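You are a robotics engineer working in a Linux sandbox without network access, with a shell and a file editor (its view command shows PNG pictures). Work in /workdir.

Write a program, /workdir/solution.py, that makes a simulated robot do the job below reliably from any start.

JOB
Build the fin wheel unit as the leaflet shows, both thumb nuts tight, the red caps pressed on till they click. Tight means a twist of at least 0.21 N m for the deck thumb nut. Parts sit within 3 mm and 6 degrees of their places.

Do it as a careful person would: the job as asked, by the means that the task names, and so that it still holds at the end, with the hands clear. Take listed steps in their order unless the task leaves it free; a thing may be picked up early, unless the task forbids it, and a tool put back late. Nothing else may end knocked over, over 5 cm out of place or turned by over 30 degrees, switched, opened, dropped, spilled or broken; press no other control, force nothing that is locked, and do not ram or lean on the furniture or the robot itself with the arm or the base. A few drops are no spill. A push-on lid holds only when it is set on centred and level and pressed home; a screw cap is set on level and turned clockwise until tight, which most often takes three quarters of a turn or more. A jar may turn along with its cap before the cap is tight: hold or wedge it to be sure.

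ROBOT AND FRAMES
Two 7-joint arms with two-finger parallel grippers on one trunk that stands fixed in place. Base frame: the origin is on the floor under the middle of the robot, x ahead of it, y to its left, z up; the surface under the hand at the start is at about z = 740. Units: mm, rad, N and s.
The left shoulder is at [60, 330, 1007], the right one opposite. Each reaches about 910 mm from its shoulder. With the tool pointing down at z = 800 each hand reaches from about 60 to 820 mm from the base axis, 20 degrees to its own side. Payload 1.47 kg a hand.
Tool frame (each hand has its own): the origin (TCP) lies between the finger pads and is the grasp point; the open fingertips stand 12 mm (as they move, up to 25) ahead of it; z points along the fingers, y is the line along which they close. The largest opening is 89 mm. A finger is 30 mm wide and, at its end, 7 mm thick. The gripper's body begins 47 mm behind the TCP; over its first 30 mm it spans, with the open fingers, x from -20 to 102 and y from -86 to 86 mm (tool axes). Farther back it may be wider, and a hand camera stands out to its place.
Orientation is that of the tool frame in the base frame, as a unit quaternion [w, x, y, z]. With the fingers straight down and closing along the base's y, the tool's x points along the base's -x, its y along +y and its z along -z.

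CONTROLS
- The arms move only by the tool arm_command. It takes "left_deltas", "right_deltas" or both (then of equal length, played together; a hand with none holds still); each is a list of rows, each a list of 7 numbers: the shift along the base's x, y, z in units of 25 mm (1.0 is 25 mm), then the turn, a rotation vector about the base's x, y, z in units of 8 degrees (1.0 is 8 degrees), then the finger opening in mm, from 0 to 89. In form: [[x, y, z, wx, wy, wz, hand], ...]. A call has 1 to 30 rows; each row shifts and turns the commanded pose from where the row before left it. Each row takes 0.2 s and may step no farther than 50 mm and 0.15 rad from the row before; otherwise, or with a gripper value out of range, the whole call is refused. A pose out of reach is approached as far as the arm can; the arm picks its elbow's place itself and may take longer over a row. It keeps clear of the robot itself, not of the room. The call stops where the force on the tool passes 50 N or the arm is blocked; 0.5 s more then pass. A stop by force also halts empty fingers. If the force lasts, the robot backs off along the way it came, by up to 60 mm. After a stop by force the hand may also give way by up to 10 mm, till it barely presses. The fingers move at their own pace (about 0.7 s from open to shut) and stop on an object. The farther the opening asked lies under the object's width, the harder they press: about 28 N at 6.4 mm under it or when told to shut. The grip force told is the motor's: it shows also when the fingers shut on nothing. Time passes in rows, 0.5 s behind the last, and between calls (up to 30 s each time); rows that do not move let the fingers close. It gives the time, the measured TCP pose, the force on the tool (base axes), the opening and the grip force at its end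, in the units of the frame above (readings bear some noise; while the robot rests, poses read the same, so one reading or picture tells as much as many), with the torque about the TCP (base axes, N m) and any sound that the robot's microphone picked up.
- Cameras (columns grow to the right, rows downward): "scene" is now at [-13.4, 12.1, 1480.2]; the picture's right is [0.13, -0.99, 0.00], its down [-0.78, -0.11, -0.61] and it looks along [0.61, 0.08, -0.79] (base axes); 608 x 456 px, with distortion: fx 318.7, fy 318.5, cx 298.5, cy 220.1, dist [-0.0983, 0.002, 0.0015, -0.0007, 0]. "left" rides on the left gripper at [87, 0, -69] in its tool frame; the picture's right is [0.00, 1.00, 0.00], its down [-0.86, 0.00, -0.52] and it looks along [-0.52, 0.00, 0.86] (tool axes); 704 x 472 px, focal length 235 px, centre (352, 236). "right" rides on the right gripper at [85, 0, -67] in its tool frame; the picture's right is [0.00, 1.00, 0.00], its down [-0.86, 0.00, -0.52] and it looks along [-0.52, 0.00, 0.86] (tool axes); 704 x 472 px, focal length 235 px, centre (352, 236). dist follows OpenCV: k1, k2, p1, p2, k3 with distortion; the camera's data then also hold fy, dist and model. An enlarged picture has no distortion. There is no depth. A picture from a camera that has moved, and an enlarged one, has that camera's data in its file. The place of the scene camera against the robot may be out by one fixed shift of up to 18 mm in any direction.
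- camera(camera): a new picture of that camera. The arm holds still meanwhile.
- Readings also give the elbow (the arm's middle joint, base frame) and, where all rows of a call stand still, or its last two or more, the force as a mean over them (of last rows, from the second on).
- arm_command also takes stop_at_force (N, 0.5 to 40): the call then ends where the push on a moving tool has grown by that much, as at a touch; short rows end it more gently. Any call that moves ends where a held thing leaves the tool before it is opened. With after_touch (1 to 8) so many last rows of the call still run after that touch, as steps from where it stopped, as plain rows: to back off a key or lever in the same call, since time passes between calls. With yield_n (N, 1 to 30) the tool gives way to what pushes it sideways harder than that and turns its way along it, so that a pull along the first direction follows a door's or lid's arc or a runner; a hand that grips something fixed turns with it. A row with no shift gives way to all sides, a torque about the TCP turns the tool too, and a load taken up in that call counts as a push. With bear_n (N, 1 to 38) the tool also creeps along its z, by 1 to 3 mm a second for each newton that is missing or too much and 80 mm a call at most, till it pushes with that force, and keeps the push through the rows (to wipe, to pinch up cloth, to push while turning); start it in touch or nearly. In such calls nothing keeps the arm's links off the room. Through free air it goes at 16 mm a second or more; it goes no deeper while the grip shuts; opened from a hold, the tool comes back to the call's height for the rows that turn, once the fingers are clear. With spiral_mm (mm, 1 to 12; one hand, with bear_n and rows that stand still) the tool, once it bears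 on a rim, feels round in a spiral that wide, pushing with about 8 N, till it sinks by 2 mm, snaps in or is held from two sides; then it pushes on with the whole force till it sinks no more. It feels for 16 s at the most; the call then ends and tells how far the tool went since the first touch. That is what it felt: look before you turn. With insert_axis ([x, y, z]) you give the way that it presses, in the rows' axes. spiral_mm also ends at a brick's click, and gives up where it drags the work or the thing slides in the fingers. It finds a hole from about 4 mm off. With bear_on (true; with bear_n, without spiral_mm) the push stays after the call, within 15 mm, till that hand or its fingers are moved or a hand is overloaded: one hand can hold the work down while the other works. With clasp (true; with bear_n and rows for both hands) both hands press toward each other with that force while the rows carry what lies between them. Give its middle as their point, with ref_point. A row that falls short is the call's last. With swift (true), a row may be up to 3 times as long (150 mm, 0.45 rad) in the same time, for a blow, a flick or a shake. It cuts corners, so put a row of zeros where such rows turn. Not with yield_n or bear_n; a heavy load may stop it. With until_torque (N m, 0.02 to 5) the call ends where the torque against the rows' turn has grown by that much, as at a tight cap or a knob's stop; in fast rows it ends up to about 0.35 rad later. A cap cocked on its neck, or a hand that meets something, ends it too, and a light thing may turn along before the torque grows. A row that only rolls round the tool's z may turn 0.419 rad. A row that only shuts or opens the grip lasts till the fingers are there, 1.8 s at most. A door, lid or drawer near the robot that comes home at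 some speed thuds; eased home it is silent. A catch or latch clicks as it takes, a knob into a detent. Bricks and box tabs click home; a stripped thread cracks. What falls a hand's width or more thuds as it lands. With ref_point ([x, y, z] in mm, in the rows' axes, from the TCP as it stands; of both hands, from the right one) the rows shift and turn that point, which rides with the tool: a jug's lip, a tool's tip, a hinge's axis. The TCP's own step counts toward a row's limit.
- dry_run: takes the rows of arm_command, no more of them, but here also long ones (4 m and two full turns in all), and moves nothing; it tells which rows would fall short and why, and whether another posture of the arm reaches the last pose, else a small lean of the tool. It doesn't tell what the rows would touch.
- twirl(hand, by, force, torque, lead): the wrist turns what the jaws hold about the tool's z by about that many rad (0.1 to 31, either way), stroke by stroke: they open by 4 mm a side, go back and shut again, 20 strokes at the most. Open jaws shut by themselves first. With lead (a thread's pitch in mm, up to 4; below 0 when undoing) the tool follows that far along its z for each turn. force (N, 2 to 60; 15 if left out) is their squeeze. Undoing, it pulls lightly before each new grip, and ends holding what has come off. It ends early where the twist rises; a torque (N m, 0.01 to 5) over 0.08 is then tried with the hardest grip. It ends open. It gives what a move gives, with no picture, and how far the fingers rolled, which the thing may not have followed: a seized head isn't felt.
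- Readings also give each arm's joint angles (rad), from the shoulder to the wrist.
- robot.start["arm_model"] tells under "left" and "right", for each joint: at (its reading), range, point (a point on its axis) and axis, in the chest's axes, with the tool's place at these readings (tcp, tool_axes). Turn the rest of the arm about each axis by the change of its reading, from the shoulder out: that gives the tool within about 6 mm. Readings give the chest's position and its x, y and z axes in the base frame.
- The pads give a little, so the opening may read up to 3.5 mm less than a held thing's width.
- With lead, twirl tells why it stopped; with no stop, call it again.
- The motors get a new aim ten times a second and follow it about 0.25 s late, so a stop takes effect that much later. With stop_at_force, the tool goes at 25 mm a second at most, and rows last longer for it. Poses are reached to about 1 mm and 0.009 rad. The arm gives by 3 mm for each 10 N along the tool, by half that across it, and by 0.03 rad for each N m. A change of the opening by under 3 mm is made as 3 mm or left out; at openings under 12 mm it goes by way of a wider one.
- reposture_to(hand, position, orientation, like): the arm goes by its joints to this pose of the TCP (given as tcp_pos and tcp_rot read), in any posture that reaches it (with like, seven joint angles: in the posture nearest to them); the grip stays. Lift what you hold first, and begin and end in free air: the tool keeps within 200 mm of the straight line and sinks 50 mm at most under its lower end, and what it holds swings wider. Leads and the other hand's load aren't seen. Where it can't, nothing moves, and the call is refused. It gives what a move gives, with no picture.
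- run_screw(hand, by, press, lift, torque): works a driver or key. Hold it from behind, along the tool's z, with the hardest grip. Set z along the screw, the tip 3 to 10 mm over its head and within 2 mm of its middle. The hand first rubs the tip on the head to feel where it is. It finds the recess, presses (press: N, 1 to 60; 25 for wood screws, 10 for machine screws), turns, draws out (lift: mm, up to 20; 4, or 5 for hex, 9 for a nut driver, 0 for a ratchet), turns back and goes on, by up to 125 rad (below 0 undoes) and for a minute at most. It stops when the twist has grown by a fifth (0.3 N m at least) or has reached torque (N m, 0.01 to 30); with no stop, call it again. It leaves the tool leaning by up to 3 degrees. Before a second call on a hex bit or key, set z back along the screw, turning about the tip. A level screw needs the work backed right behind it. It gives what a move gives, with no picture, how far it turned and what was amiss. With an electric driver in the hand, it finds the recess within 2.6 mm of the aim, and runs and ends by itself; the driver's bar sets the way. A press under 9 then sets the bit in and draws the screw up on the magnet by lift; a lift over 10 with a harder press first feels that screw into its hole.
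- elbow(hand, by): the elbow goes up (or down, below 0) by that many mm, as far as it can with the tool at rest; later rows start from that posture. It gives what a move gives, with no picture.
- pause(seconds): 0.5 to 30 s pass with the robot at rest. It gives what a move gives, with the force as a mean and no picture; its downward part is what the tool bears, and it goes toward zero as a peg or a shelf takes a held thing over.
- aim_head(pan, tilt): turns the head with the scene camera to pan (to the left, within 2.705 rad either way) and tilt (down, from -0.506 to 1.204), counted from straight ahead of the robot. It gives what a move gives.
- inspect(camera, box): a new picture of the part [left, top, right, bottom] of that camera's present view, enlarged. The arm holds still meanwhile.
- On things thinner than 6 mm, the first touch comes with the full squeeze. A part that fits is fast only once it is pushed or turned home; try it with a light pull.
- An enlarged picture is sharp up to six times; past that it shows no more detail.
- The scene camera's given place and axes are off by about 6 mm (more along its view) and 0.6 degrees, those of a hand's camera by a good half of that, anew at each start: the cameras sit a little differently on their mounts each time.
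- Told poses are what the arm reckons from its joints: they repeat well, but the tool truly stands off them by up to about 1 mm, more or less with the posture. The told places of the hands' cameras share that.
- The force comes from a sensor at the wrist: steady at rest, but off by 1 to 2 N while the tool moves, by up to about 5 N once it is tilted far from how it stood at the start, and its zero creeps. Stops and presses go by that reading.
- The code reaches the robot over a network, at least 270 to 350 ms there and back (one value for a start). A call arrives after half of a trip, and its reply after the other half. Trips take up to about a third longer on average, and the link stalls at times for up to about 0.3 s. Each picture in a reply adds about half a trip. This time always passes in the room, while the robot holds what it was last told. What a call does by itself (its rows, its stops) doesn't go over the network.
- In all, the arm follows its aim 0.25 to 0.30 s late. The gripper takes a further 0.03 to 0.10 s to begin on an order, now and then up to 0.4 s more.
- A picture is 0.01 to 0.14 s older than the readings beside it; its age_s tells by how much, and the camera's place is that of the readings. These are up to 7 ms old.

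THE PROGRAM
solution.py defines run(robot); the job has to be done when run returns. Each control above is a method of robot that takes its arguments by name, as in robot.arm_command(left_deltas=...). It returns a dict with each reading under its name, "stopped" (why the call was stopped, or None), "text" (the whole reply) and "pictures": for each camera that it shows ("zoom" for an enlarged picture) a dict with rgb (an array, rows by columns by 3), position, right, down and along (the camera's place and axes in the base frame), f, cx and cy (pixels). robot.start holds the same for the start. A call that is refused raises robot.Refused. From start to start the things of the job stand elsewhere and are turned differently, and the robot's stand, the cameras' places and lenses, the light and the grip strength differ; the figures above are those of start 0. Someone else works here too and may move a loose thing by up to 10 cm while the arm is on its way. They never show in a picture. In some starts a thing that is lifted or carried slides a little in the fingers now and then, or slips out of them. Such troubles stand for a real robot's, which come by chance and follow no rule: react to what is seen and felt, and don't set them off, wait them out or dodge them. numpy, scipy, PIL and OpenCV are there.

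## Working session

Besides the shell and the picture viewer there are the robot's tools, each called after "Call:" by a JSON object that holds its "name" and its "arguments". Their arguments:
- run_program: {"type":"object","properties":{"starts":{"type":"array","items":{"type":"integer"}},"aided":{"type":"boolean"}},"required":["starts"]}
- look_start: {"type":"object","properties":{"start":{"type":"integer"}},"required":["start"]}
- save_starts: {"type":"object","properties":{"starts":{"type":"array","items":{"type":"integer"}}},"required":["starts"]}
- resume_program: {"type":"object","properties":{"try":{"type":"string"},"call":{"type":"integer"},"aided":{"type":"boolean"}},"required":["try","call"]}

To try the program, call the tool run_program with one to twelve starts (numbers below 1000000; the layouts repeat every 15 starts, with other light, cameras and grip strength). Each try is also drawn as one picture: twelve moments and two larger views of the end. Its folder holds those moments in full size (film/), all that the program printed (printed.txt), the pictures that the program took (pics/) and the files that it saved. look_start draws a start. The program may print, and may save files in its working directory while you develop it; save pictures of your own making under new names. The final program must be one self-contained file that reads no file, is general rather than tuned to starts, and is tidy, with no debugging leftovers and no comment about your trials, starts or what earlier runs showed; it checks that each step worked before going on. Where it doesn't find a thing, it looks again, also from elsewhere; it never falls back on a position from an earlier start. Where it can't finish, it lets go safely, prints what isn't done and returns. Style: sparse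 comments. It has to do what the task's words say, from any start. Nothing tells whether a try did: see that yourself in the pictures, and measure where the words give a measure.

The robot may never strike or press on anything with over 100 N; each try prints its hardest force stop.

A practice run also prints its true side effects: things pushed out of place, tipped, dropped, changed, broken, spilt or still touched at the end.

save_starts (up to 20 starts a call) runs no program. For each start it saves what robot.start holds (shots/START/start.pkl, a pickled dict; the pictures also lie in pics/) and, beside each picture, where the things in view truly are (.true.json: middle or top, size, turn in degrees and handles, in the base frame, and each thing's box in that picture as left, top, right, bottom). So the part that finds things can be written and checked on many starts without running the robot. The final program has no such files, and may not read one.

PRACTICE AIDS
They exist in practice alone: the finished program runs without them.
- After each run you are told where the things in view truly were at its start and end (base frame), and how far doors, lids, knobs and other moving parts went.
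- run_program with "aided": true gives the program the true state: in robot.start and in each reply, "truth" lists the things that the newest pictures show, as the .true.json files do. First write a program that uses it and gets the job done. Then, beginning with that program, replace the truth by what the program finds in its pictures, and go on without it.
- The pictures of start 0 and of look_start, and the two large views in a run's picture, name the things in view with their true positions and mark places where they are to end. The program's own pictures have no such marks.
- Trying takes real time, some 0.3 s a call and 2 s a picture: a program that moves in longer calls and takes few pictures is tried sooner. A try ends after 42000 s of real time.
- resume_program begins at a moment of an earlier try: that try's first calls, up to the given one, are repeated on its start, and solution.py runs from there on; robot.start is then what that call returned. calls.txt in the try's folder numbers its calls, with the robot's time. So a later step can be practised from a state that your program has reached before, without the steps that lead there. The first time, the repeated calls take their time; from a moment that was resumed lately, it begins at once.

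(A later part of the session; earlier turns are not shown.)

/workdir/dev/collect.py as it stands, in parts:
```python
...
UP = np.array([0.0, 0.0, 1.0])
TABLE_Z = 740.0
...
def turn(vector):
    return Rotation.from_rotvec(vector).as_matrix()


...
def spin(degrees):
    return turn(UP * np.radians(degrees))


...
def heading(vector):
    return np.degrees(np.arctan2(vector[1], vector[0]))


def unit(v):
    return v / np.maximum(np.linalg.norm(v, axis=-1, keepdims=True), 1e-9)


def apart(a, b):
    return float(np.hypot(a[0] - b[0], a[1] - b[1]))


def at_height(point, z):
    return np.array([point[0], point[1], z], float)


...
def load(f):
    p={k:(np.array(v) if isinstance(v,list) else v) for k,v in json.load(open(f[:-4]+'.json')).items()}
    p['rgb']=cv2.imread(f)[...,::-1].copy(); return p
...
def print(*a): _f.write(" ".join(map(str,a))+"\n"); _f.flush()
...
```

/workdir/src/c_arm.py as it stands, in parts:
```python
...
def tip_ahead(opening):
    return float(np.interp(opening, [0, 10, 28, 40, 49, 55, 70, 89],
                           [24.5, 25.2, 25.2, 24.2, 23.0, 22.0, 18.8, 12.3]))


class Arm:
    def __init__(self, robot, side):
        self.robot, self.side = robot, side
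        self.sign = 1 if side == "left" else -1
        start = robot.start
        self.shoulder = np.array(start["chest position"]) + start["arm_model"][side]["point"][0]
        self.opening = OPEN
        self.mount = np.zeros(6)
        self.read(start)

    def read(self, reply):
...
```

View /workdir/pics/c.png

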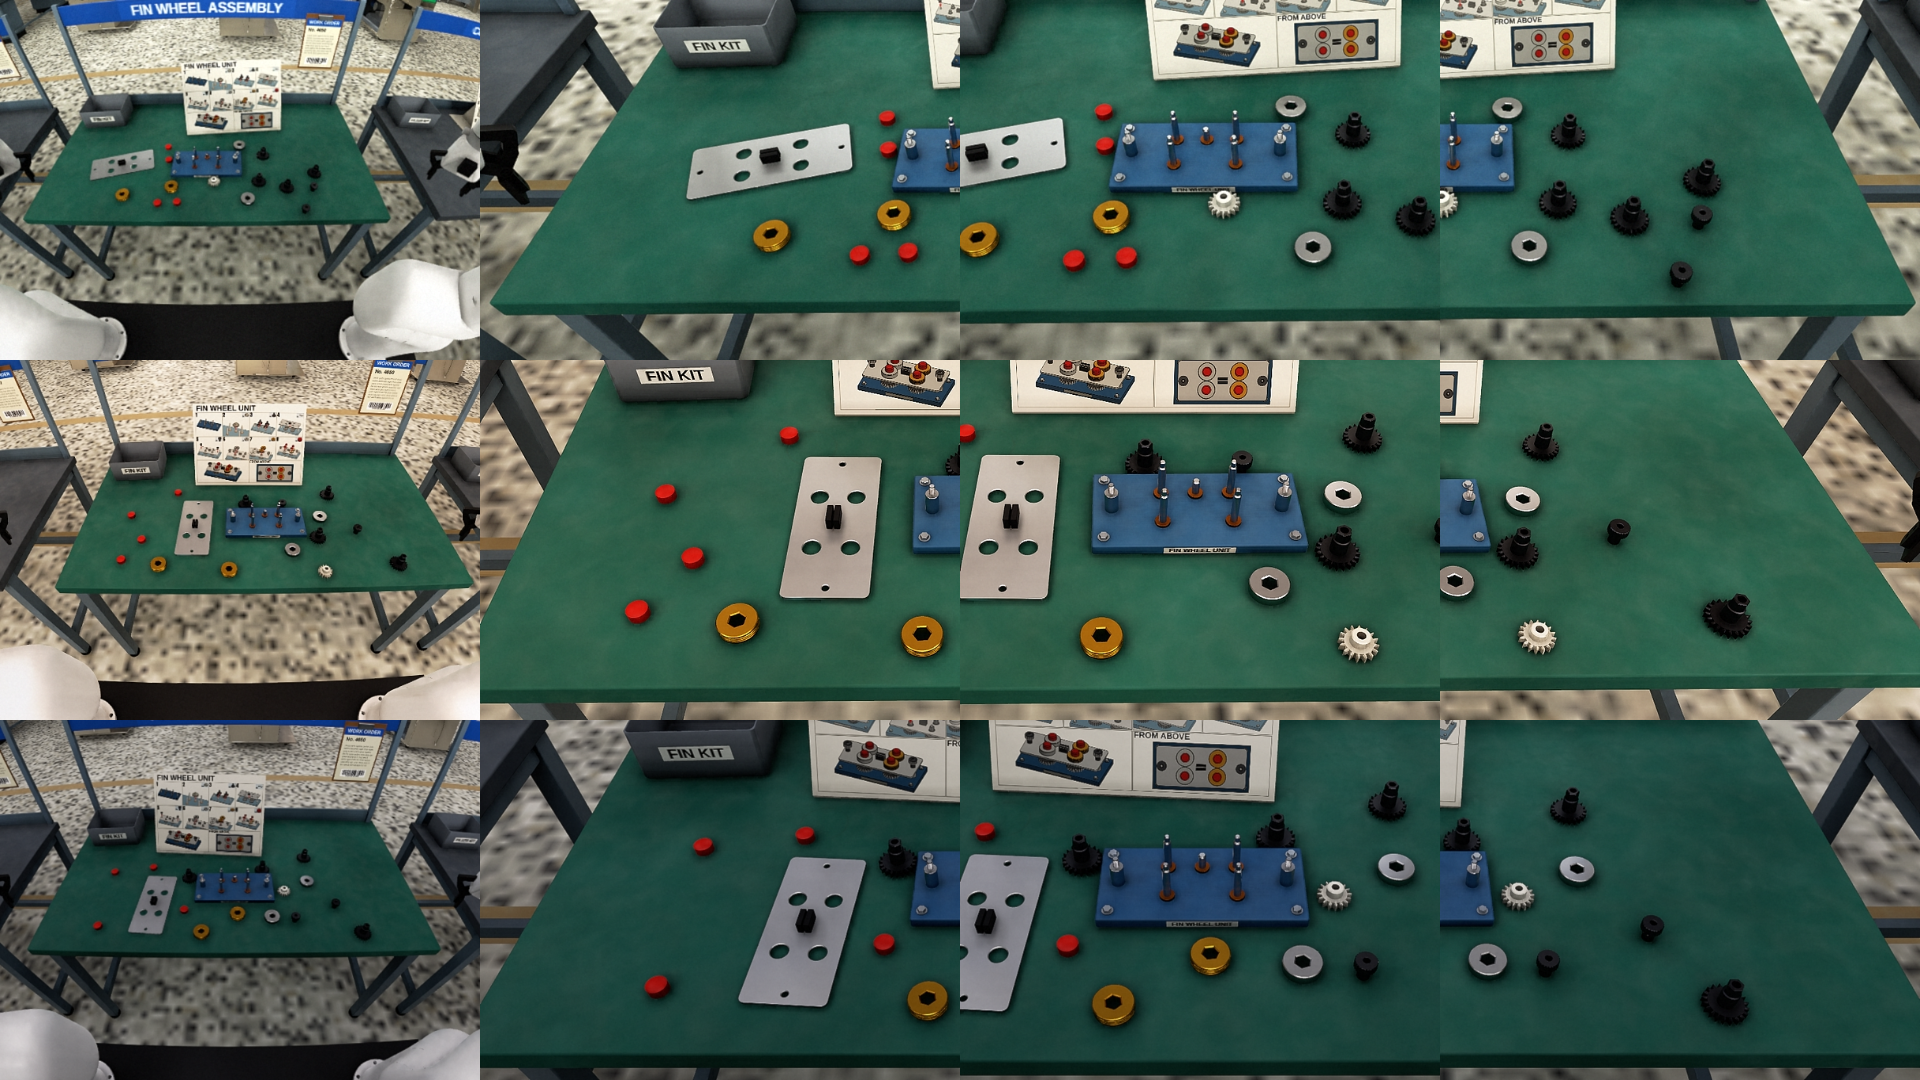

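Call:
{"name": "run_program", "arguments": {"starts": [3,4,5,7,8,11,13], "aided": true}}

```text
start 3: the program ran to its end; ended at 104 s after 53 calls; force stops 0; side effects: none; picture: runs/008_start3/film.png
truly, at the start (base frame, mm): drive gear middle [725.0, -360.0, 763.0], turned 95.0 degrees; pulling wheel middle [528.0, 46.0, 747.0], turned -25.0 degrees; drive gear middle [619.0, -130.0, 763.0], turned 160.0 degrees; sealing wheel middle [507.0, 150.0, 747.0], turned -91.0 degrees; drive gear middle [699.0, -129.0, 763.0], turned -90.0 degrees; pulling wheel middle [535.0, -133.0, 747.0], turned -163.0 degrees; drive gear middle [724.0, -259.0, 763.0], turned -169.0 degrees; sealing wheel middle [776.0, -20.0, 747.0], turned 120.0 degrees; idler gear middle [465.0, -333.0, 751.0], turned -7.0 degrees; deck plate middle [635.0, 332.0, 751.0], turned -7.0 degrees; wheel cap middle [561.0, 541.0, 747.0], turned -117.0 degrees; wheel cap middle [877.0, 456.0, 747.0], turned 83.0 degrees; wheel cap middle [462.0, 292.0, 747.0], turned 8.0 degrees; wheel cap middle [694.0, 443.0, 747.0], turned -153.0 degrees; deck thumb nut middle [597.0, 7.0, 755.0], turned 49.0 degrees; deck thumb nut middle [493.0, -210.0, 755.0], turned -151.0 degrees
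truly, at the end (base frame, mm): drive gear middle [725.0, -360.0, 763.0], turned 95.0 degrees; pulling wheel middle [528.0, 46.0, 747.0], turned -25.0 degrees; drive gear middle [619.0, -130.0, 763.0], turned 160.0 degrees; sealing wheel middle [507.0, 150.0, 747.0], turned -91.0 degrees; drive gear middle [699.0, -129.0, 763.0], turned -90.0 degrees; pulling wheel middle [535.0, -133.0, 747.0], turned -163.0 degrees; drive gear middle [724.0, -259.0, 763.0], turned -169.0 degrees; sealing wheel middle [776.0, -20.0, 747.0], turned 120.0 degrees; idler gear middle [465.0, -333.0, 751.0], turned -7.0 degrees; deck plate middle [635.0, 332.0, 751.0], turned -7.0 degrees; wheel cap middle [561.0, 541.0, 747.0], turned -117.0 degrees; wheel cap middle [877.0, 456.0, 747.0], turned 83.0 degrees; wheel cap middle [462.0, 292.0, 747.0], turned 8.0 degrees; wheel cap middle [694.0, 443.0, 747.0], turned -153.0 degrees; deck thumb nut middle [597.0, 7.0, 755.0], turned 49.0 degrees; deck thumb nut middle [493.0, -210.0, 755.0], turned -151.0 degrees

start 4: the program ran to its end; ended at 99 s after 53 calls; force stops 0; side effects: none; picture: runs/008_start4/film.png
truly, at the start (base frame, mm): drive gear middle [505.0, -283.0, 763.0], turned 180.0 degrees; pulling wheel middle [813.0, 105.0, 747.0], turned -77.0 degrees; drive gear middle [570.0, -418.0, 763.0], turned -156.0 degrees; sealing wheel middle [577.0, 147.0, 747.0], turned -82.0 degrees; drive gear middle [704.0, -125.0, 763.0], turned 30.0 degrees; pulling wheel middle [559.0, -12.0, 747.0], turned 46.0 degrees; drive gear middle [687.0, -245.0, 763.0], turned 134.0 degrees; sealing wheel middle [488.0, 241.0, 747.0], turned 95.0 degrees; idler gear middle [477.0, -4.0, 751.0], turned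 -85.0 degrees; deck plate middle [690.0, 340.0, 751.0], turned 7.0 degrees; wheel cap middle [693.0, 211.0, 747.0], turned -108.0 degrees; wheel cap middle [568.0, 454.0, 747.0], turned -81.0 degrees; wheel cap middle [735.0, 524.0, 747.0], turned 11.0 degrees; wheel cap middle [884.0, 426.0, 747.0], turned 143.0 degrees; deck thumb nut middle [569.0, -249.0, 755.0], turned 89.0 degrees; deck thumb nut middle [586.0, -341.0, 755.0], turned -25.0 degrees
truly, at the end (base frame, mm): drive gear middle [505.0, -283.0, 763.0], turned 180.0 degrees; pulling wheel middle [813.0, 105.0, 747.0], turned -77.0 degrees; drive gear middle [570.0, -418.0, 763.0], turned -156.0 degrees; sealing wheel middle [577.0, 147.0, 747.0], turned -82.0 degrees; drive gear middle [704.0, -125.0, 763.0], turned 30.0 degrees; pulling wheel middle [559.0, -12.0, 747.0], turned 46.0 degrees; drive gear middle [687.0, -245.0, 763.0], turned 134.0 degrees; sealing wheel middle [488.0, 241.0, 747.0], turned 95.0 degrees; idler gear middle [477.0, -4.0, 751.0], turned -85.0 degrees; deck plate middle [690.0, 340.0, 751.0], turned 7.0 degrees; wheel cap middle [693.0, 211.0, 747.0], turned -108.0 degrees; wheel cap middle [568.0, 454.0, 747.0], turned -81.0 degrees; wheel cap middle [735.0, 524.0, 747.0], turned 11.0 degrees; wheel cap middle [884.0, 426.0, 747.0], turned 143.0 degrees; deck thumb nut middle [569.0, -249.0, 755.0], turned 89.0 degrees; deck thumb nut middle [586.0, -341.0, 755.0], turned -25.0 degrees

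start 5: the program ran to its end; ended at 98 s after 56 calls; force stops 0; side effects: none; picture: runs/008_start5/film.png
truly, at the start (base frame, mm): drive gear middle [650.0, -221.0, 763.0], turned -104.0 degrees; pulling wheel middle [473.0, 6.0, 747.0], turned -68.0 degrees; drive gear middle [634.0, -347.0, 763.0], turned 94.0 degrees; sealing wheel middle [486.0, 113.0, 747.0], turned 115.0 degrees; drive gear middle [494.0, -448.0, 763.0], turned -20.0 degrees; pulling wheel middle [570.0, -233.0, 747.0], turned 167.0 degrees; drive gear middle [581.0, -131.0, 763.0], turned 50.0 degrees; sealing wheel middle [585.0, 371.0, 747.0], turned 70.0 degrees; idler gear middle [754.0, -389.0, 751.0], turned 53.0 degrees; deck plate middle [686.0, 150.0, 751.0], turned -2.0 degrees; wheel cap middle [576.0, 284.0, 747.0], turned -9.0 degrees; wheel cap middle [478.0, 226.0, 747.0], turned -152.0 degrees; wheel cap middle [544.0, -38.0, 747.0], turned 9.0 degrees; wheel cap middle [862.0, 246.0, 747.0], turned 43.0 degrees; deck thumb nut middle [467.0, -167.0, 755.0], turned -30.0 degrees; deck thumb nut middle [809.0, -164.0, 755.0], turned 174.0 degrees
truly, at the end (base frame, mm): drive gear middle [650.0, -221.0, 763.0], turned -104.0 degrees; pulling wheel middle [473.0, 6.0, 747.0], turned -68.0 degrees; drive gear middle [634.0, -347.0, 763.0], turned 94.0 degrees; sealing wheel middle [486.0, 113.0, 747.0], turned 115.0 degrees; drive gear middle [494.0, -448.0, 763.0], turned -20.0 degrees; pulling wheel middle [570.0, -233.0, 747.0], turned 167.0 degrees; drive gear middle [581.0, -131.0, 763.0], turned 50.0 degrees; sealing wheel middle [585.0, 371.0, 747.0], turned 70.0 degrees; idler gear middle [754.0, -389.0, 751.0], turned 53.0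 degrees; deck plate middle [686.0, 150.0, 751.0], turned -2.0 degrees; wheel cap middle [576.0, 284.0, 747.0], turned -9.0 degrees; wheel cap middle [478.0, 226.0, 747.0], turned -152.0 degrees; wheel cap middle [544.0, -38.0, 747.0], turned 9.0 degrees; wheel cap middle [862.0, 246.0, 747.0], turned 43.0 degrees; deck thumb nut middle [467.0, -167.0, 755.0], turned -30.0 degrees; deck thumb nut middle [809.0, -164.0, 755.0], turned 174.0 degrees

start 7: the program ran to its end; ended at 102 s after 53 calls; force stops 0; side effects: none; picture: runs/008_start7/film.png
truly, at the start (base frame, mm): drive gear middle [552.0, -167.0, 763.0], turned -69.0 degrees; pulling wheel middle [455.0, 114.0, 747.0], turned 139.0 degrees; drive gear middle [739.0, -292.0, 763.0], turned 12.0 degrees; sealing wheel middle [473.0, 195.0, 747.0], turned -22.0 degrees; drive gear middle [777.0, -477.0, 763.0], turned 100.0 degrees; pulling wheel middle [480.0, -422.0, 747.0], turned -151.0 degrees; drive gear middle [761.0, -377.0, 763.0], turned -170.0 degrees; sealing wheel middle [445.0, 18.0, 747.0], turned -111.0 degrees; idler gear middle [626.0, -360.0, 751.0], turned 89.0 degrees; deck plate middle [655.0, 180.0, 751.0], turned -10.0 degrees; wheel cap middle [575.0, -12.0, 747.0], turned -62.0 degrees; wheel cap middle [779.0, 38.0, 747.0], turned 98.0 degrees; wheel cap middle [573.0, 326.0, 747.0], turned -131.0 degrees; wheel cap middle [658.0, 362.0, 747.0], turned 116.0 degrees; deck thumb nut middle [758.0, -222.0, 755.0], turned -2.0 degrees; deck thumb nut middle [899.0, -382.0, 755.0], turned -134.0 degrees
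truly, at the end (base frame, mm): drive gear middle [552.0, -167.0, 763.0], turned -69.0 degrees; pulling wheel middle [455.0, 114.0, 747.0], turned 139.0 degrees; drive gear middle [739.0, -292.0, 763.0], turned 12.0 degrees; sealing wheel middle [473.0, 195.0, 747.0], turned -22.0 degrees; drive gear middle [777.0, -477.0, 763.0], turned 100.0 degrees; pulling wheel middle [480.0, -422.0, 747.0], turned -151.0 degrees; drive gear middle [761.0, -377.0, 763.0], turned -170.0 degrees; sealing wheel middle [445.0, 18.0, 747.0], turned -111.0 degrees; idler gear middle [626.0, -360.0, 751.0], turned 89.0 degrees; deck plate middle [655.0, 180.0, 751.0], turned -10.0 degrees; wheel cap middle [575.0, -12.0, 747.0], turned -62.0 degrees; wheel cap middle [779.0, 38.0, 747.0], turned 98.0 degrees; wheel cap middle [573.0, 326.0, 747.0], turned -131.0 degrees; wheel cap middle [658.0, 362.0, 747.0], turned 116.0 degrees; deck thumb nut middle [758.0, -222.0, 755.0], turned -2.0 degrees; deck thumb nut middle [899.0, -382.0, 755.0], turned -134.0 degrees

start 8: the program ran to its end; ended at 99 s after 53 calls; force stops 0; side effects: none; picture: runs/008_start8/film.png
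truly, at the start (base frame, mm): drive gear middle [570.0, -238.0, 763.0], turned -9.0 degrees; pulling wheel middle [771.0, 129.0, 747.0], turned 125.0 degrees; drive gear middle [629.0, -90.0, 763.0], turned 114.0 degrees; sealing wheel middle [475.0, 379.0, 747.0], turned 162.0 degrees; drive gear middle [760.0, -71.0, 763.0], turned 1.0 degrees; pulling wheel middle [540.0, 72.0, 747.0], turned 10.0 degrees; drive gear middle [768.0, 21.0, 763.0], turned 37.0 degrees; sealing wheel middle [534.0, 178.0, 747.0], turned 157.0 degrees; idler gear middle [498.0, -139.0, 751.0], turned 98.0 degrees; deck plate middle [666.0, 309.0, 751.0], turned -10.0 degrees; wheel cap middle [467.0, 182.0, 747.0], turned 48.0 degrees; wheel cap middle [767.0, 424.0, 747.0], turned 41.0 degrees; wheel cap middle [557.0, 481.0, 747.0], turned 97.0 degrees; wheel cap middle [685.0, 443.0, 747.0], turned -119.0 degrees; deck thumb nut middle [493.0, -217.0, 755.0], turned -114.0 degrees; deck thumb nut middle [722.0, -180.0, 755.0], turned 176.0 degrees
truly, at the end (base frame, mm): drive gear middle [570.0, -238.0, 763.0], turned -9.0 degrees; pulling wheel middle [771.0, 129.0, 747.0], turned 125.0 degrees; drive gear middle [629.0, -90.0, 763.0], turned 114.0 degrees; sealing wheel middle [475.0, 379.0, 747.0], turned 162.0 degrees; drive gear middle [760.0, -71.0, 763.0], turned 1.0 degrees; pulling wheel middle [540.0, 72.0, 747.0], turned 10.0 degrees; drive gear middle [768.0, 21.0, 763.0], turned 37.0 degrees; sealing wheel middle [534.0, 178.0, 747.0], turned 157.0 degrees; idler gear middle [498.0, -139.0, 751.0], turned 98.0 degrees; deck plate middle [666.0, 309.0, 751.0], turned -10.0 degrees; wheel cap middle [467.0, 182.0, 747.0], turned 48.0 degrees; wheel cap middle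 [767.0, 424.0, 747.0], turned 41.0 degrees; wheel cap middle [557.0, 481.0, 747.0], turned 97.0 degrees; wheel cap middle [685.0, 443.0, 747.0], turned -119.0 degrees; deck thumb nut middle [493.0, -217.0, 755.0], turned -114.0 degrees; deck thumb nut middle [722.0, -180.0, 755.0], turned 176.0 degrees

start 11: the program ran to its end; ended at 99 s after 53 calls; force stops 0; side effects: none; picture: runs/008_start11/film.png
truly, at the start (base frame, mm): drive gear middle [547.0, -119.0, 763.0], turned 10.0 degrees; pulling wheel middle [542.0, -211.0, 747.0], turned 19.0 degrees; drive gear middle [429.0, -75.0, 763.0], turned 95.0 degrees; sealing wheel middle [482.0, 433.0, 747.0], turned 16.0 degrees; drive gear middle [673.0, -276.0, 763.0], turned 6.0 degrees; pulling wheel middle [774.0, -132.0, 747.0], turned 144.0 degrees; drive gear middle [631.0, -368.0, 763.0], turned -61.0 degrees; sealing wheel middle [537.0, -2.0, 747.0], turned -86.0 degrees; idler gear middle [761.0, -372.0, 751.0], turned 97.0 degrees; deck plate middle [594.0, 244.0, 751.0], turned 12.0 degrees; wheel cap middle [787.0, 132.0, 747.0], turned -157.0 degrees; wheel cap middle [550.0, 390.0, 747.0], turned 180.0 degrees; wheel cap middle [881.0, 406.0, 747.0], turned -28.0 degrees; wheel cap middle [781.0, 297.0, 747.0], turned -55.0 degrees; deck thumb nut middle [517.0, -290.0, 755.0], turned -50.0 degrees; deck thumb nut middle [454.0, -215.0, 755.0], turned -63.0 degrees
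truly, at the end (base frame, mm): drive gear middle [547.0, -119.0, 763.0], turned 10.0 degrees; pulling wheel middle [542.0, -211.0, 747.0], turned 19.0 degrees; drive gear middle [429.0, -75.0, 763.0], turned 95.0 degrees; sealing wheel middle [482.0, 433.0, 747.0], turned 16.0 degrees; drive gear middle [673.0, -276.0, 763.0], turned 6.0 degrees; pulling wheel middle [774.0, -132.0, 747.0], turned 144.0 degrees; drive gear middle [631.0, -368.0, 763.0], turned -61.0 degrees; sealing wheel middle [537.0, -2.0, 747.0], turned -86.0 degrees; idler gear middle [761.0, -372.0, 751.0], turned 97.0 degrees; deck plate middle [594.0, 244.0, 751.0], turned 12.0 degrees; wheel cap middle [787.0, 132.0, 747.0], turned -157.0 degrees; wheel cap middle [550.0, 390.0, 747.0], turned 180.0 degrees; wheel cap middle [881.0, 406.0, 747.0], turned -28.0 degrees; wheel cap middle [781.0, 297.0, 747.0], turned -55.0 degrees; deck thumb nut middle [517.0, -290.0, 755.0], turned -50.0 degrees; deck thumb nut middle [454.0, -215.0, 755.0], turned -63.0 degrees

start 13: the program ran to its end; ended at 101 s after 53 calls; force stops 0; side effects: none; picture: runs/008_start13/film.png
truly, at the start (base frame, mm): drive gear middle [491.0, -313.0, 763.0], turned -67.0 degrees; pulling wheel middle [642.0, -170.0, 747.0], turned -37.0 degrees; drive gear middle [704.0, -274.0, 763.0], turned 2.0 degrees; sealing wheel middle [474.0, 157.0, 747.0], turned 17.0 degrees; drive gear middle [509.0, -183.0, 763.0], turned -92.0 degrees; pulling wheel middle [462.0, -102.0, 747.0], turned 91.0 degrees; drive gear middle [737.0, -170.0, 763.0], turned -162.0 degrees; sealing wheel middle [538.0, -27.0, 747.0], turned -17.0 degrees; idler gear middle [728.0, -439.0, 751.0], turned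 98.0 degrees; deck plate middle [663.0, 245.0, 751.0], turned 7.0 degrees; wheel cap middle [547.0, 49.0, 747.0], turned 92.0 degrees; wheel cap middle [609.0, 354.0, 747.0], turned 160.0 degrees; wheel cap middle [839.0, 47.0, 747.0], turned -106.0 degrees; wheel cap middle [480.0, 368.0, 747.0], turned 120.0 degrees; deck thumb nut middle [558.0, -102.0, 755.0], turned -143.0 degrees; deck thumb nut middle [852.0, -272.0, 755.0], turned 104.0 degrees
truly, at the end (base frame, mm): drive gear middle [491.0, -313.0, 763.0], turned -67.0 degrees; pulling wheel middle [642.0, -170.0, 747.0], turned -37.0 degrees; drive gear middle [704.0, -274.0, 763.0], turned 2.0 degrees; sealing wheel middle [474.0, 157.0, 747.0], turned 17.0 degrees; drive gear middle [509.0, -183.0, 763.0], turned -92.0 degrees; pulling wheel middle [462.0, -102.0, 747.0], turned 91.0 degrees; drive gear middle [737.0, -170.0, 763.0], turned -162.0 degrees; sealing wheel middle [538.0, -27.0, 747.0], turned -17.0 degrees; idler gear middle [728.0, -439.0, 751.0], turned 98.0 degrees; deck plate middle [663.0, 245.0, 751.0], turned 7.0 degrees; wheel cap middle [547.0, 49.0, 747.0], turned 92.0 degrees; wheel cap middle [609.0, 354.0, 747.0], turned 160.0 degrees; wheel cap middle [839.0, 47.0, 747.0], turned -106.0 degrees; wheel cap middle [480.0, 368.0, 747.0], turned 120.0 degrees; deck thumb nut middle [558.0, -102.0, 755.0], turned -143.0 degrees; deck thumb nut middle [852.0, -272.0, 755.0], turned 104.0 degrees
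```

```bash
cd /workdir; cat > src/b_shapes.py <<'E'

# ---------------------------------------------------------------- the kit

ANY, DARKER, LIGHTER, ORANGE = (0, 0, 0), (-0.6, -0.6, -0.6), (1, 0, 0), (1, 0, -0.5)


def circle(radius, z, centre=(0, 0), inside=ANY, n=48):
    """Edge samples as rows of point, direction, the inside's contrast and whether it shows the spin."""
    a = np.arange(n) * 2 * np.pi / n
    c, s, o = np.cos(a), np.sin(a), np.ones(n)
    return np.column_stack([centre[0] + radius * c, centre[1] + radius * s, z * o, -s, c, 0 * o,
                            np.tile(inside, (n, 1)), 0 * o])


def polygon(corners, z, per_side, inside=ANY):
    rows = []
    for a, b in zip(corners, np.roll(corners, -1, axis=0)):
        for k in np.linspace(0.12, 0.88, per_side):
            rows.append([*(a + k * (b - a)), z, *unit(b - a), 0, *inside, 1])
    return np.array(rows)


def hexagon(flats, z):
    a = np.radians(30 + 60 * np.arange(6))
    return polygon(flats / np.sqrt(3) * np.column_stack([np.cos(a), np.sin(a)]), z, 9)


def rectangle(length, width, z, per_side):
    return polygon(np.array([[1, 1], [-1, 1], [-1, -1], [1, -1]]) * [length / 2, width / 2], z, per_side)


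@dataclass(eq=False)
class Shape:
    name: str
    edges: np.ndarray
    solids: list                  # upright cylinders: x, y, radius, bottom, top
    period: float = 0.0           # degrees after which its spin repeats
    grip: float = 0.0             # width between the pads
    tips: float = 0.0             # height of the fingertips above its underside
    looks: list = field(default_factory=list)   # rings of one colour: colour, height, inner and outer radius

    @property
    def height(self):
        return max(s[4] for s in self.solids)

    @property
    def radius(self):
        return max(np.hypot(s[0], s[1]) + s[2] for s in self.solids)


# The unit's frame: x away from the robot, y to its left, z = 0 on the table.
SHAFTS = [(25, 45), (25, -45), (-25, 45), (-25, -45)]
IDLER_PIN = (25, 0)
POSTS = [(0, 110), (0, -110)]
BASE_SIZE, PLATE_SIZE, HANDLE_SIZE = (140, 270, 16), (250, 110, 4), (27, 17, 22)
COLLAR_Z, IDLER_PIN_Z, POST_Z, STUD_Z, SHAFT_Z, WHEEL_Z = 19.0, 40.5, 44.0, 59.0, 74.0, 51.0

BASE = Shape("base", np.vstack(
    [circle(9.8, COLLAR_Z, c, ORANGE, 32) for c in SHAFTS + [IDLER_PIN]]
    + [circle(2.6, SHAFT_Z, c, LIGHTER, 16) for c in SHAFTS]
    + [circle(3.05, STUD_Z, c, LIGHTER, 16) for c in POSTS]),
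    [(*c, 5, 16, 66) for c in SHAFTS] + [(*c, 4, 66, SHAFT_Z - 1.4) for c in SHAFTS]
    + [(*IDLER_PIN, 5, 16, IDLER_PIN_Z)] + [(*c, 9, 16, POST_Z) for c in POSTS]
    + [(*c, 4, POST_Z, STUD_Z - 1) for c in POSTS])
IDLER = Shape("idler gear", np.vstack([circle(5.25, 22, inside=DARKER), circle(10, 22), circle(16.9, 10)]),
              [(0, 0, 16.9, 0, 10), (0, 0, 22.5, 0, 7), (0, 0, 11, 10, 21), (0, 0, 10, 21, 22)], 0, 22, 12,
              [("light", 8, 9, 17), ("light", 22, 6, 10), ("light", 14, 5, 11), ("clear", 8, 26, 31)])
GEAR = Shape("drive gear", np.vstack([circle(5.25, 46, inside=DARKER), hexagon(15.4, 46), circle(21.9, 10, n=72)]),
             [(0, 0, 21.9, 0, 10), (0, 0, 27.5, 0, 7), (0, 0, 11, 10, 32), (0, 0, 9, 32, 45), (0, 0, 7.5, 45, 46)],
             60, 22, 14, [("dark", 8, 0, 16), ("dark", 8, 16, 24), ("dark", 43, 0, 7), ("clear", 8, 32, 37)])
NUT = Shape("thumb nut", np.vstack([circle(4.7, 30, inside=DARKER), circle(13, 30), circle(8, 0)]),
            [(0, 0, 8, 0, 18), (0, 0, 14, 18, 29), (0, 0, 13, 29, 30)], 0, 28, 14,
            [("dark", 28, 0, 12), ("dark", 20, 0, 12), ("dark", 6, 0, 6), ("clear", 24, 20, 25)])
WHEEL_EDGES = np.vstack([circle(23.5, 14, n=72), hexagon(20, 14)])
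WHEEL_SOLIDS = [(0, 0, 24.5, 0, 13), (0, 0, 23.5, 13, 14)]
GREY_WHEEL = Shape("pulling wheel", WHEEL_EDGES, WHEEL_SOLIDS, 60, 49, 2.5,
                   [("light", 14, 13, 18), ("light", 14, 18, 23), ("unlit", 14, 0, 8), ("clear", 10, 29, 34)])
GOLD_WHEEL = Shape("sealing wheel", WHEEL_EDGES, WHEEL_SOLIDS, 60, 49, 2.5,
                   [("gold", 14, 13, 18), ("gold", 14, 18, 23), ("clear", 10, 29, 34)])
CAP = Shape("wheel cap", np.vstack([circle(12.5, 13.3), circle(13, 0)]), [(0, 0, 13, 0, 12.5), (0, 0, 12, 12.5, 14)],
            0, 26, 2.5, [("red", 13, 0, 11), ("red", 3, 0, 11), ("clear", 7, 19, 24)])
PLATE = Shape("deck plate", np.vstack(
    [circle(13, 4, (y, x), DARKER) for x, y in SHAFTS] + [circle(5.5, 4, (y, x), DARKER, 24) for x, y in POSTS]
    + [rectangle(249, 109, 4, 20), rectangle(*HANDLE_SIZE, 6)]),
    [(x, 0, 8, 4, 22) for x in (-5.5, 0, 5.5)], 180, 17, 6.5)
SMALL_PARTS = [GEAR, IDLER, GREY_WHEEL, GOLD_WHEEL, NUT, CAP]


@dataclass(eq=False)
class Part:
    shape: Shape
    pos: np.ndarray
    axes: np.ndarray = field(default_factory=lambda: np.eye(3))
    fit: float = 0.0

    @property
    def yaw(self):
        return heading(self.axes[:, 0])

    def point(self, local):
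        return self.pos + np.asarray(local, float) @ self.axes.T

E
cat > src/b_vision.py <<'E'

# ---------------------------------------------------------------- seeing

def sample(image, uv, outside=cv2.BORDER_CONSTANT):
    uv = np.clip(uv, -9, 9999).astype(np.float32)
    return cv2.remap(image, uv[..., 0], uv[..., 1], cv2.INTER_LINEAR, borderMode=outside)


class View:
    """A picture without distortion, its camera corrected by mount, and the hand that may stand in it."""

    def __init__(self, picture, mount, hand=None):
        self.told = picture["position"], np.column_stack([picture[k] for k in ("right", "down", "along")])
        self.f, self.centre = picture["f"], np.array([picture["cx"], picture["cy"]])
        self.image = cv2.GaussianBlur(picture["rgb"].astype(np.float32), (0, 0), 0.8)
        self.size = np.array(self.image.shape[1::-1])
        self.hand = hand
        self.correct(mount)

    def correct(self, mount):
        pos, axes = self.told
        self.pos, self.axes = pos + axes @ mount[:3], axes @ turn(mount[3:])

    def project(self, points):
        local = (points - self.pos) @ self.axes
        return self.f * local[..., :2] / np.maximum(local[..., 2:], 1.0) + self.centre

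    def scale(self, point):
        """Pixels per mm at a point."""
        return self.f / max((point - self.pos) @ self.axes[:, 2], 1.0)

    def shows(self, points):
        uv = self.project(points)
        seen = np.all((uv > 2) & (uv < self.size - 3), axis=-1)
        if self.hand:
            pos, axes, opening = self.hand
            start, eye = (points - pos) @ axes, (self.pos - pos) @ axes
            way = eye - start + 1e-9
            for low, high in finger_boxes(opening):
                a, b = (low - 0.8 - start) / way, (high + 0.8 - start) / way
                enter, leave = np.minimum(a, b).max(-1), np.maximum(a, b).min(-1)
                seen &= (enter > leave) | (leave < 0) | (enter > 1)
        return seen

    def grain(self, sigma):
        """The direction of the edges, as a doubled angle weighted by their clearness."""
        tone = cv2.GaussianBlur(np.sqrt(self.image + 8), (0, 0), sigma)
        gy, gx = np.gradient(tone, axis=(0, 1))
        power = (gx * gx + gy * gy).sum(2)
        doubled = np.dstack([(gx * gx - gy * gy).sum(2), (2 * gx * gy).sum(2)])
        floor = max(12 * np.median(power), (0.12 / sigma) ** 2)
        return cv2.GaussianBlur(doubled / (power + floor)[..., None], (0, 0), sigma).astype(np.float32)

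    def colours(self):
        """Masks of the kit's colours, told from the mat's green in the same picture."""
        r, g, b = cv2.split(self.image + 3)
        warm, cool = np.log(r / g), np.log(b / g)
        greenish = (warm < -0.35) & (cool < 0.1) & (g > 20)
        if greenish.mean() < 0.02:
            mat_warm, mat_cool, mat_light = -0.8, -0.2, np.median(g)
        else:
            mat_warm, mat_cool, mat_light = (np.median(c[greenish]) for c in (warm, cool, g))
        cool, light = cool - mat_cool, g / mat_light
        cold = warm < 0.45 * mat_warm
        red = (warm > 0.9) & (r > 0.45 * mat_light) & (cool > -0.7)
        gold = (warm > 0.05) & (cool < -0.55) & (r > 0.45 * mat_light)
        blue = cold & (cool > 0.38) & (b > 0.45 * mat_light)
        green = cold & ~blue & (light > 0.4)
        rest = ~(red | gold | blue | green)
        masks = dict(red=red, gold=gold, blue=blue, green=green, light=rest & (light > 0.95), dark=rest & (light <= 0.95))
        masks.update(clear=green | blue, unlit=~masks["light"])
        return masks


def unhidden(view, part, others=()):
    """Which of the part's edge samples the camera can see."""
    points = part.point(part.shape.edges[:, :3])
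    seen = view.shows(points)
    for body in (part, *others):
        start = (points - body.pos) @ body.axes
        way = (view.pos - points) @ body.axes + 1e-9
        for x, y, radius, bottom, top in body.shape.solids:
            a, b = (bottom + 0.2 - start[:, 2]) / way[:, 2], (top - 0.2 - start[:, 2]) / way[:, 2]
            enter, leave = np.maximum(np.minimum(a, b), 0), np.maximum(a, b)
            off = start[:, :2] - (x, y)
            nearest = np.clip(-(off * way[:, :2]).sum(1) / (way[:, :2] ** 2).sum(1), enter, leave)
            miss = np.linalg.norm(off + nearest[:, None] * way[:, :2], axis=1)
            seen &= (leave < enter) | (miss > radius - 0.15)
    return seen


def projected(view, edges, pos, axes):
    """Where edge samples lie in the picture and their inward normals there, for one pose or many."""
    points = pos[..., None, :] + edges[:, :3] @ np.swapaxes(axes, -1, -2)
    uv = view.project(points)
    along = unit(view.project(points + 0.2 * edges[:, 3:6] @ np.swapaxes(axes, -1, -2)) - uv)
    return uv, np.stack([along[..., 1], -along[..., 0]], -1)


def best_pose(view, grain, edges, positions, axes):
    """Of many poses, the one whose edges agree best with the picture."""
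    positions, axes = np.broadcast_arrays(np.asarray(positions)[..., None], np.asarray(axes))
    positions, axes = positions[..., 0].reshape(-1, 3), axes.reshape(-1, 3, 3)
    scores = []
    for k in range(0, len(axes), 2000):
        uv, n = projected(view, edges, positions[k:k + 2000], axes[k:k + 2000])
        g = sample(grain, uv)
        scores.append((g[..., 0] * (n[..., 0] ** 2 - n[..., 1] ** 2) + g[..., 1] * 2 * n[..., 0] * n[..., 1]).mean(1))
    best = np.argmax(np.concatenate(scores))
    return positions[best], axes[best]


def match_edges(view, part, reach, others=()):
    """For the visible edge samples: the picture's edge within reach mm across them, and how clear it is."""
    edges = part.shape.edges[unhidden(view, part, others)]
    if len(edges) < 12:
        return edges[:0, :3], np.zeros((0, 2)), np.zeros((0, 2)), np.zeros(0)
    uv, normal = projected(view, edges, part.pos, part.axes)
    pixels = max(reach * view.scale(part.pos), 2.0)
    offsets = np.arange(-np.ceil(pixels) - 1, np.ceil(pixels) + 1.1, 0.5)
    line = uv[:, None] + offsets[:, None] * normal[:, None]
    side = normal[:, None, ::-1] * (1, -1)
    profile = sum(sample(view.image, line + k * side, cv2.BORDER_REPLICATE) for k in (-1, 0, 1)) / 3
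    slope = (profile[:, 2:] - profile[:, :-2]) / np.sqrt(profile.mean((1, 2), keepdims=True) + 8)
    offsets, inside = offsets[1:-1], edges[:, None, 6:9]
    strength = np.where(inside.any(2), (slope * inside).sum(2), np.linalg.norm(slope, axis=2))
    k = 1 + np.argmax((strength * np.exp(-(offsets / pixels) ** 2))[:, 1:-1], axis=1)
    rows = np.arange(len(k))
    for _ in range(2):
        k = np.clip(k + np.argmax([strength[rows, k + d] for d in (-1, 0, 1)], axis=0) - 1, 1, len(offsets) - 2)
    before, peak, after = (strength[rows, k + d] for d in (-1, 0, 1))
    fine = np.clip(0.25 * (after - before) / np.maximum(2 * peak - before - after, 1e-6), -0.5, 0.5)
    weight = np.clip(peak / 0.6 - 0.3, 0, 1) * (peak >= np.maximum(before, after))
    return edges[:, :3], uv + (offsets[k] + fine)[:, None] * normal, normal, weight


def misfit(view, part, matches):
    """The matched edges' distances from the part's, in mm."""
    points, targets, normal, _ = matches
    return ((view.project(part.point(points)) - targets) * normal).sum(1) / view.scale(part.pos)


def refine(view, part, freedom, frame=np.eye(3), others=(), reaches=(1.5, 0.8, 0.5)):
    """Fits the part's pose to the picture's edges.

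    freedom: how far it may shift along (mm) and turn about (degrees) the frame's axes. Sets fit, the share
    of its visible edges that were found.
    """
    freedom = np.asarray(freedom, float)
    free = freedom > 0
    pivot = UP * part.shape.height / 2

    def moved(x):
        change = np.zeros(6)
        change[free] = x * freedom[free]
        axes = turn(frame @ np.radians(change[3:])) @ part.axes
        return Part(part.shape, part.point(pivot) + frame @ change[:3] - axes @ pivot, axes)

    x = np.zeros(free.sum())
    for reach in reaches:
        matches = match_edges(view, moved(x), reach, others)
        if not len(matches[0]):
            return Part(part.shape, part.pos, part.axes)
        slack = reach / 4

        def errors(x):
            e = misfit(view, moved(x), matches) / slack
            return np.concatenate([matches[3] * np.sign(e) * np.sqrt(np.log1p(e * e)), 0.5 * x])

        x = least_squares(errors, x, max_nfev=12).x
    found = moved(x)
    close = abs(misfit(view, found, matches)) < max(0.25, 0.7 / view.scale(found.pos))
    found.fit = float((close * matches[3]).sum() / max(len(close), 40))
    return found


def spread(limit, step):
    n = int(round(limit / step))
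    return np.arange(-n, n + 1) * step


def locate(view, guess, within, others=(), freedom=(3, 3, 0, 0, 0, 5)):
    """The exact place and spin of an upright part that stands within so many mm of the guess."""
    shape, pos, axes = guess.shape, guess.pos, guess.axes
    edges = shape.edges[unhidden(view, guess, others)]
    if len(edges) < 30:
        return Part(shape, pos, axes)
    grain = view.grain(max(1.0, 0.45 * view.scale(pos)))
    places = pos + np.array(list(product(spread(within, 0.7), spread(within, 0.7), [0])))
    if shape is PLATE:
        pos, axes = best_pose(view, grain, edges[::4], places, np.array([spin(a) @ axes for a in spread(3, 0.75)])[:, None])
    else:
        plain = edges[edges[:, 9] == 0]
        pos, axes = best_pose(view, grain, plain if len(plain) else edges, places, axes)
        if shape.period:
            spins = np.array([spin(a) @ axes for a in spread(shape.period / 2, 1.5)])
            pos, axes = best_pose(view, grain, shape.edges[shape.edges[:, 9] == 1], pos, spins)
    return refine(view, Part(shape, pos, axes), np.multiply(freedom, [1] * 5 + [shape.period > 0]), others=others)


def disc(radius, inner=0.0):
    n = int(np.ceil(radius))
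    r = np.hypot(*np.mgrid[-n:n + 1, -n:n + 1])
    return ((r <= radius) & (r >= inner)).astype(np.uint8)


class Map:
    """What some views show of a patch of the table, seen from above."""
    CELL = 2.0

    def __init__(self, views, low, high):
        self.views, self.low = views, np.array(low, float)
        xs, ys = (np.arange(a, b, self.CELL) for a, b in zip(low, high))
        self.xy = np.stack(np.meshgrid(xs, ys, indexing="ij"), -1)
        self.masks = [view.colours() for view in views]
        self.levels = {}

    def level(self, height):
        """For each view, the pixels of the cells at that height and which cells are taken from it."""
        if height not in self.levels:
            points = np.dstack([self.xy, np.full(self.xy.shape[:2], TABLE_Z + height)])
            taken, self.levels[height] = np.zeros(points.shape[:2], bool), []
            for view in self.views:
                seen = view.shows(points) & ~taken
                taken |= seen
                self.levels[height].append((view.project(points), seen))
        return self.levels[height]

    def seen(self, height):
        return sum(seen.astype(np.float32) for _, seen in self.level(height))

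    def colour(self, name, height):
        return sum(sample(masks[name].astype(np.float32), uv) * seen
                   for masks, (uv, seen) in zip(self.masks, self.level(height)))

    def cell(self, points):
        index = np.round((np.asarray(points)[..., :2] - self.low) / self.CELL).astype(int)
        return tuple(np.moveaxis(np.clip(index, 0, np.array(self.xy.shape[:2]) - 1), -1, 0))

    def regions(self, mask):
        count, labels = cv2.connectedComponents(mask.astype(np.uint8))
        return [labels == k for k in range(1, count)]

    def rectangle(self, region):
        """Middle, length, width and heading of the rectangle round a region."""
        corners = cv2.boxPoints(cv2.minAreaRect(self.xy[region].astype(np.float32)))
        short, long = sorted((corners[1] - corners[0], corners[2] - corners[1]), key=np.linalg.norm)
        return corners.mean(0), np.linalg.norm(long), np.linalg.norm(short), heading(long)

    def bulky(self, mask, size):
        return cv2.morphologyEx(mask.astype(np.uint8), cv2.MORPH_OPEN, disc(size / 2 / self.CELL)) > 0

    def base(self):
        """The blue base, placed by its five orange collars."""
        blue = cv2.morphologyEx((self.colour("blue", 16) > 0.5).astype(np.uint8), cv2.MORPH_CLOSE, disc(8))
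        regions = [r for r in self.regions(self.bulky(blue, 50)) if r.sum() * self.CELL ** 2 > 12000]
        if not regions:
            return None
        region = max(regions, key=np.sum)
        orange = np.maximum(self.colour("gold", COLLAR_Z), self.colour("red", COLLAR_Z))
        near = cv2.filter2D(orange, -1, disc(5) / disc(5).sum())
        centres, best = self.xy[region], None
        for yaw in spread(30, 2):
            collars = np.array(SHAFTS + [IDLER_PIN]) @ spin(yaw)[:2, :2].T
            score = np.sqrt(np.maximum(near[self.cell(centres[:, None] + collars)], 0)).mean(1)
            if best is None or score.max() > best.fit:
                best = Part(BASE, at_height(centres[score.argmax()], TABLE_Z), spin(yaw), score.max())
        return best if best.fit > 0.4 else None

    def surroundings(self):
        """The cells beyond the free mat: floor, leaflet and bin."""
        regions = self.regions(self.bulky(self.colour("clear", 0) < 0.5, 76))
        return sum((r for r in regions if r[0].any() or r[-1].any() or r[:, 0].any() or r[:, -1].any()),
                   np.zeros(self.xy.shape[:2], bool))

    def plate(self, allowed):
        light = cv2.morphologyEx(((self.colour("light", 4) > 0.5) & allowed).astype(np.uint8), cv2.MORPH_CLOSE, disc(2))
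        for contour in cv2.findContours(light, cv2.RETR_EXTERNAL, cv2.CHAIN_APPROX_SIMPLE)[0]:
            cv2.drawContours(light, [contour], -1, 1, -1)
        for region in self.regions(self.bulky(light, 60)):
            middle, length, width, yaw = self.rectangle(region)
            if abs(length - PLATE_SIZE[0]) < 30 and abs(width - PLATE_SIZE[1]) < 22:
                return Part(PLATE, at_height(middle, TABLE_Z), spin(yaw), 1.0)
        return None

    def small_parts(self, allowed):
        """The upright small parts whose middles lie in the allowed cells."""
        found = []
        for shape in SMALL_PARTS:
            shares = []
            for colour, height, inner, outer in shape.looks:
                ring = disc(outer / self.CELL, inner / self.CELL).astype(np.float32)
                counted = self.seen(height) - (self.colour("blue", height) if colour == "dark" else 0)
                hits, total = (cv2.filter2D(m, -1, ring / ring.sum()) for m in (self.colour(colour, height), counted))
                shares.append((hits + 0.04) / (total + 0.06))
            body, around = np.array(shares[:-1]), shares[-1]
            score = 0.75 * body.mean(0) + 0.25 * around
            score *= allowed & (body.min(0) > 0.6) & (around > 0.4) & (self.seen(shape.height) > 0)
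            for _ in range(8):
                peak = np.unravel_index(score.argmax(), score.shape)
                if score[peak] < 0.78:
                    break
                off = np.linalg.norm(self.xy - self.xy[peak], axis=-1)
                weight = np.maximum(score - score[peak] + 0.03, 0) * (off < 9)
                middle = (self.xy * weight[..., None]).sum((0, 1)) / weight.sum()
                found.append(Part(shape, at_height(middle, TABLE_Z), fit=float(score[peak])))
                score[off < 1.5 * shape.radius] = 0
        kept = []
        for part in sorted(found, key=lambda p: -p.fit - 0.1 * (p.shape is GEAR)):
            if all(apart(part.pos, k.pos) > 0.85 * (part.shape.radius + k.shape.radius) for k in kept):
                kept.append(part)
        return kept


def calibrate(views, base, mount, base_freedom):
    """The camera's mount and the base's pose that agree with all the views, and the share of edges that fit."""
    matched = []
    for view in views:
        view.correct(mount)
        guess = Map([view], base.pos[:2] - (140, 200), base.pos[:2] + (140, 200)).base()
        if guess:
            guess = refine(view, guess, (10, 10, 20, 0, 0, 5), reaches=(5, 4, 3))
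            guess = refine(view, guess, (10, 10, 20, 1, 1, 5), reaches=(3, 2, 1, 0.6))
            if guess.fit > 0.45:
                matched.append((view, match_edges(view, guess, 0.6)))
    if not matched:
        return mount, base, 0
    freedom = np.array([15, 15, 15, 0.012, 0.012, 0.012, *base_freedom])

    def moved(x):
        change = x * freedom
        for view, _ in matched:
            view.correct(change[:6])
        return change[:6], Part(BASE, base.pos + change[6:9], spin(change[9]) @ base.axes)

    def errors(x, slack):
        part = moved(x)[1]
        e = np.concatenate([m[3] * misfit(view, part, m) for view, m in matched]) / slack
        return np.concatenate([np.sign(e) * np.sqrt(np.log1p(e * e)), 2 * x])

    x = np.zeros(10)
    for slack in (10, 1.0, 0.3):
        x = least_squares(errors, x, args=(slack,), max_nfev=25).x
    mount, base = moved(x)
    good = sum(np.median(abs(misfit(view, base, m))[m[3] > 0.5]) < max(0.4, 0.6 / view.scale(base.pos))
               for view, m in matched)
    return mount, base, good

E
python3 - <<'E'
s=open('/workdir/src/c_arm.py').read()
s=s.replace('''

class Arm:''','''

def finger_boxes(opening):
    """Boxes (low and high corner, tool frame) that hold the fingers and their links."""
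    tip, half = tip_ahead(opening), opening / 2
    boxes = []
    for inner, outer, front, back in ((0, 7.5, 0, 14), (0, 12, 14, 28), (0, 16, 28, 42), (2, 30, 42, 58), (0, 44, 58, 85)):
        for side in (1, -1):
            ys = sorted((side * (half + inner), side * (half + outer)))
            boxes.append((np.array([-15, ys[0], tip - back]), np.array([15, ys[1], tip - front])))
    return boxes


class Arm:''')
open('/workdir/src/c_arm.py','w').write(s)
E
cat > dev/common.py <<'E'
import pickle,glob,sys,time,json
for f in ('a_head','b_shapes','b_vision','c_arm'): exec(open(f'/workdir/src/{f}.py').read(),globals())
NAME={'drive gear':GEAR,'idler gear':IDLER,'pulling wheel':GREY_WHEEL,'sealing wheel':GOLD_WHEEL,'deck thumb nut':NUT,'wheel cap':CAP,'deck plate':PLATE}
def mkview(l,mount=np.zeros(6)): return View(l['pic'],mount,(l['pos'],l['axes'],l['opening']) if l['cam']!='scene' else None)
def overlay(view,parts,zoom=2,half=None,others=(),gamma=.6):
    im=(255*(np.clip(view.image,0,255)[...,::-1]/255.)**gamma).astype('u1'); im=cv2.resize(im,None,fx=zoom,fy=zoom,interpolation=cv2.INTER_CUBIC)
    for p in parts:
        uv=(view.project(p.point(p.shape.edges[unhidden(view,p,others),:3]))+.5)*zoom-.5
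        for u in uv: cv2.circle(im,(int(u[0]*16),int(u[1]*16)),12,(0,0,255) if p.shape is not CAP else (255,255,0),-1,cv2.LINE_AA,4)
    if half:
        c=(view.project(parts[0].point(UP*parts[0].shape.height/2))*zoom); r=int(half*view.scale(parts[0].pos)*zoom)
        im=cv2.resize(cv2.getRectSubPix(im,(2*r,2*r),(float(c[0]),float(c[1]))),(380,380),interpolation=cv2.INTER_AREA)
    return im
def sheet(ims,n,path):
    ims=list(ims)
    while len(ims)%n: ims.append(ims[0]*0)
    cv2.imwrite(path,np.vstack([np.hstack(ims[i:i+n]) for i in range(0,len(ims),n)]))
E
cat > dev/t4.py <<'E'
exec(open('/workdir/dev/common.py').read())
np.set_printoptions(precision=2,suppress=True,linewidth=200)
cal={}
for f in sorted(glob.glob('runs/00[78]*/log.pkl')):
    L=pickle.load(open(f,'rb')); t0=time.time()
    tiles=[mkview(l) for l in L if l['tag']=='tile']; tiles=[tiles[1],tiles[0],tiles[2]]
    b=Map(tiles,(450,-400),(900,400)).base(); s=f'{f[5:16]} {b.pos[:2]} {b.fit:.2f}'
    C={}
    for side in ('left','right'):
        m,bb,g=calibrate([mkview(l) for l in L if l['tag']=='cal' and l['cam']==side],b,np.zeros(6),(50,50,2,10))
        C[side]=m,bb.pos,bb.axes; s+=f' | {m[:3]} {bb.pos} {bb.yaw:.2f} {g}'
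    m,b2,g=calibrate(tiles[:1],bb,np.zeros(6),(0,0,0,0)); C['scene']=m,bb.pos,bb.axes
    print(s,'|',m[:3].round(),g,round(time.time()-t0,1)); cal[f]=C
pickle.dump(cal,open('dev/cal.pkl','wb'))
E
python3 dev/t4.py
```

```text
007_start0/ [692. 114.] 0.47 | [ 2.17 -4.17  5.43] [674.94 101.12 740.69] 0.03 4 | [ -1.43   0.26 -11.12] [675.23 100.49 741.55] 0.04 4 | [ 1.  6. 14.] 1 1.4
007_start1/ [ 694. -104.] 0.53 | [-0.84  1.07  0.89] [ 674.34 -100.98  742.02] 0.05 4 | [ 2.04  0.36 -3.22] [675.54 -99.27 741.55] -0.06 4 | [-1.  1. 13.] 1 1.3
007_start2/ [668.   2.] 0.47 | [-1.64 -1.71 -6.75] [674.51   0.02 740.61] -0.15 4 | [-0.87  0.81 -4.6 ] [674.46   0.12 741.77] 0.15 4 | [ 4. -2. 10.] 1 1.3
008_start11 [704.   2.] 0.45 | [ 1.14  2.8  10.19] [675.31   1.46 737.48] -0.45 4 | [-0.1   0.44 -8.99] [674.13   0.1  741.8 ] 0.04 4 | [-2.  2. 16.] 1 1.4
008_start13 [672.  -2.] 0.46 | [-1.53 -1.69 -4.66] [674.49  -1.11 740.16] -0.25 4 | [-0.54 -1.28 -3.96] [673.95  -1.57 739.56] -1.02 4 | [-6. -5.  6.] 1 1.3
008_start3/ [690. 100.] 0.52 | [-1.71 -3.13  1.58] [674.71 100.24 740.04] 0.06 4 | [ 0.38  1.02 -6.28] [674.38 100.74 741.52] 0.09 4 | [-6.  1.  1.] 1 1.4Traceback (most recent call last):
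  File "/workdir/dev/t4.py", line 7, in <module>
    b=Map(tiles,(450,-400),(900,400)).base(); s=f'{f[5:16]} {b.pos[:2]} {b.fit:.2f}'
                                                             ^^^^^
AttributeError: 'NoneType' object has no attribute 'pos'
```

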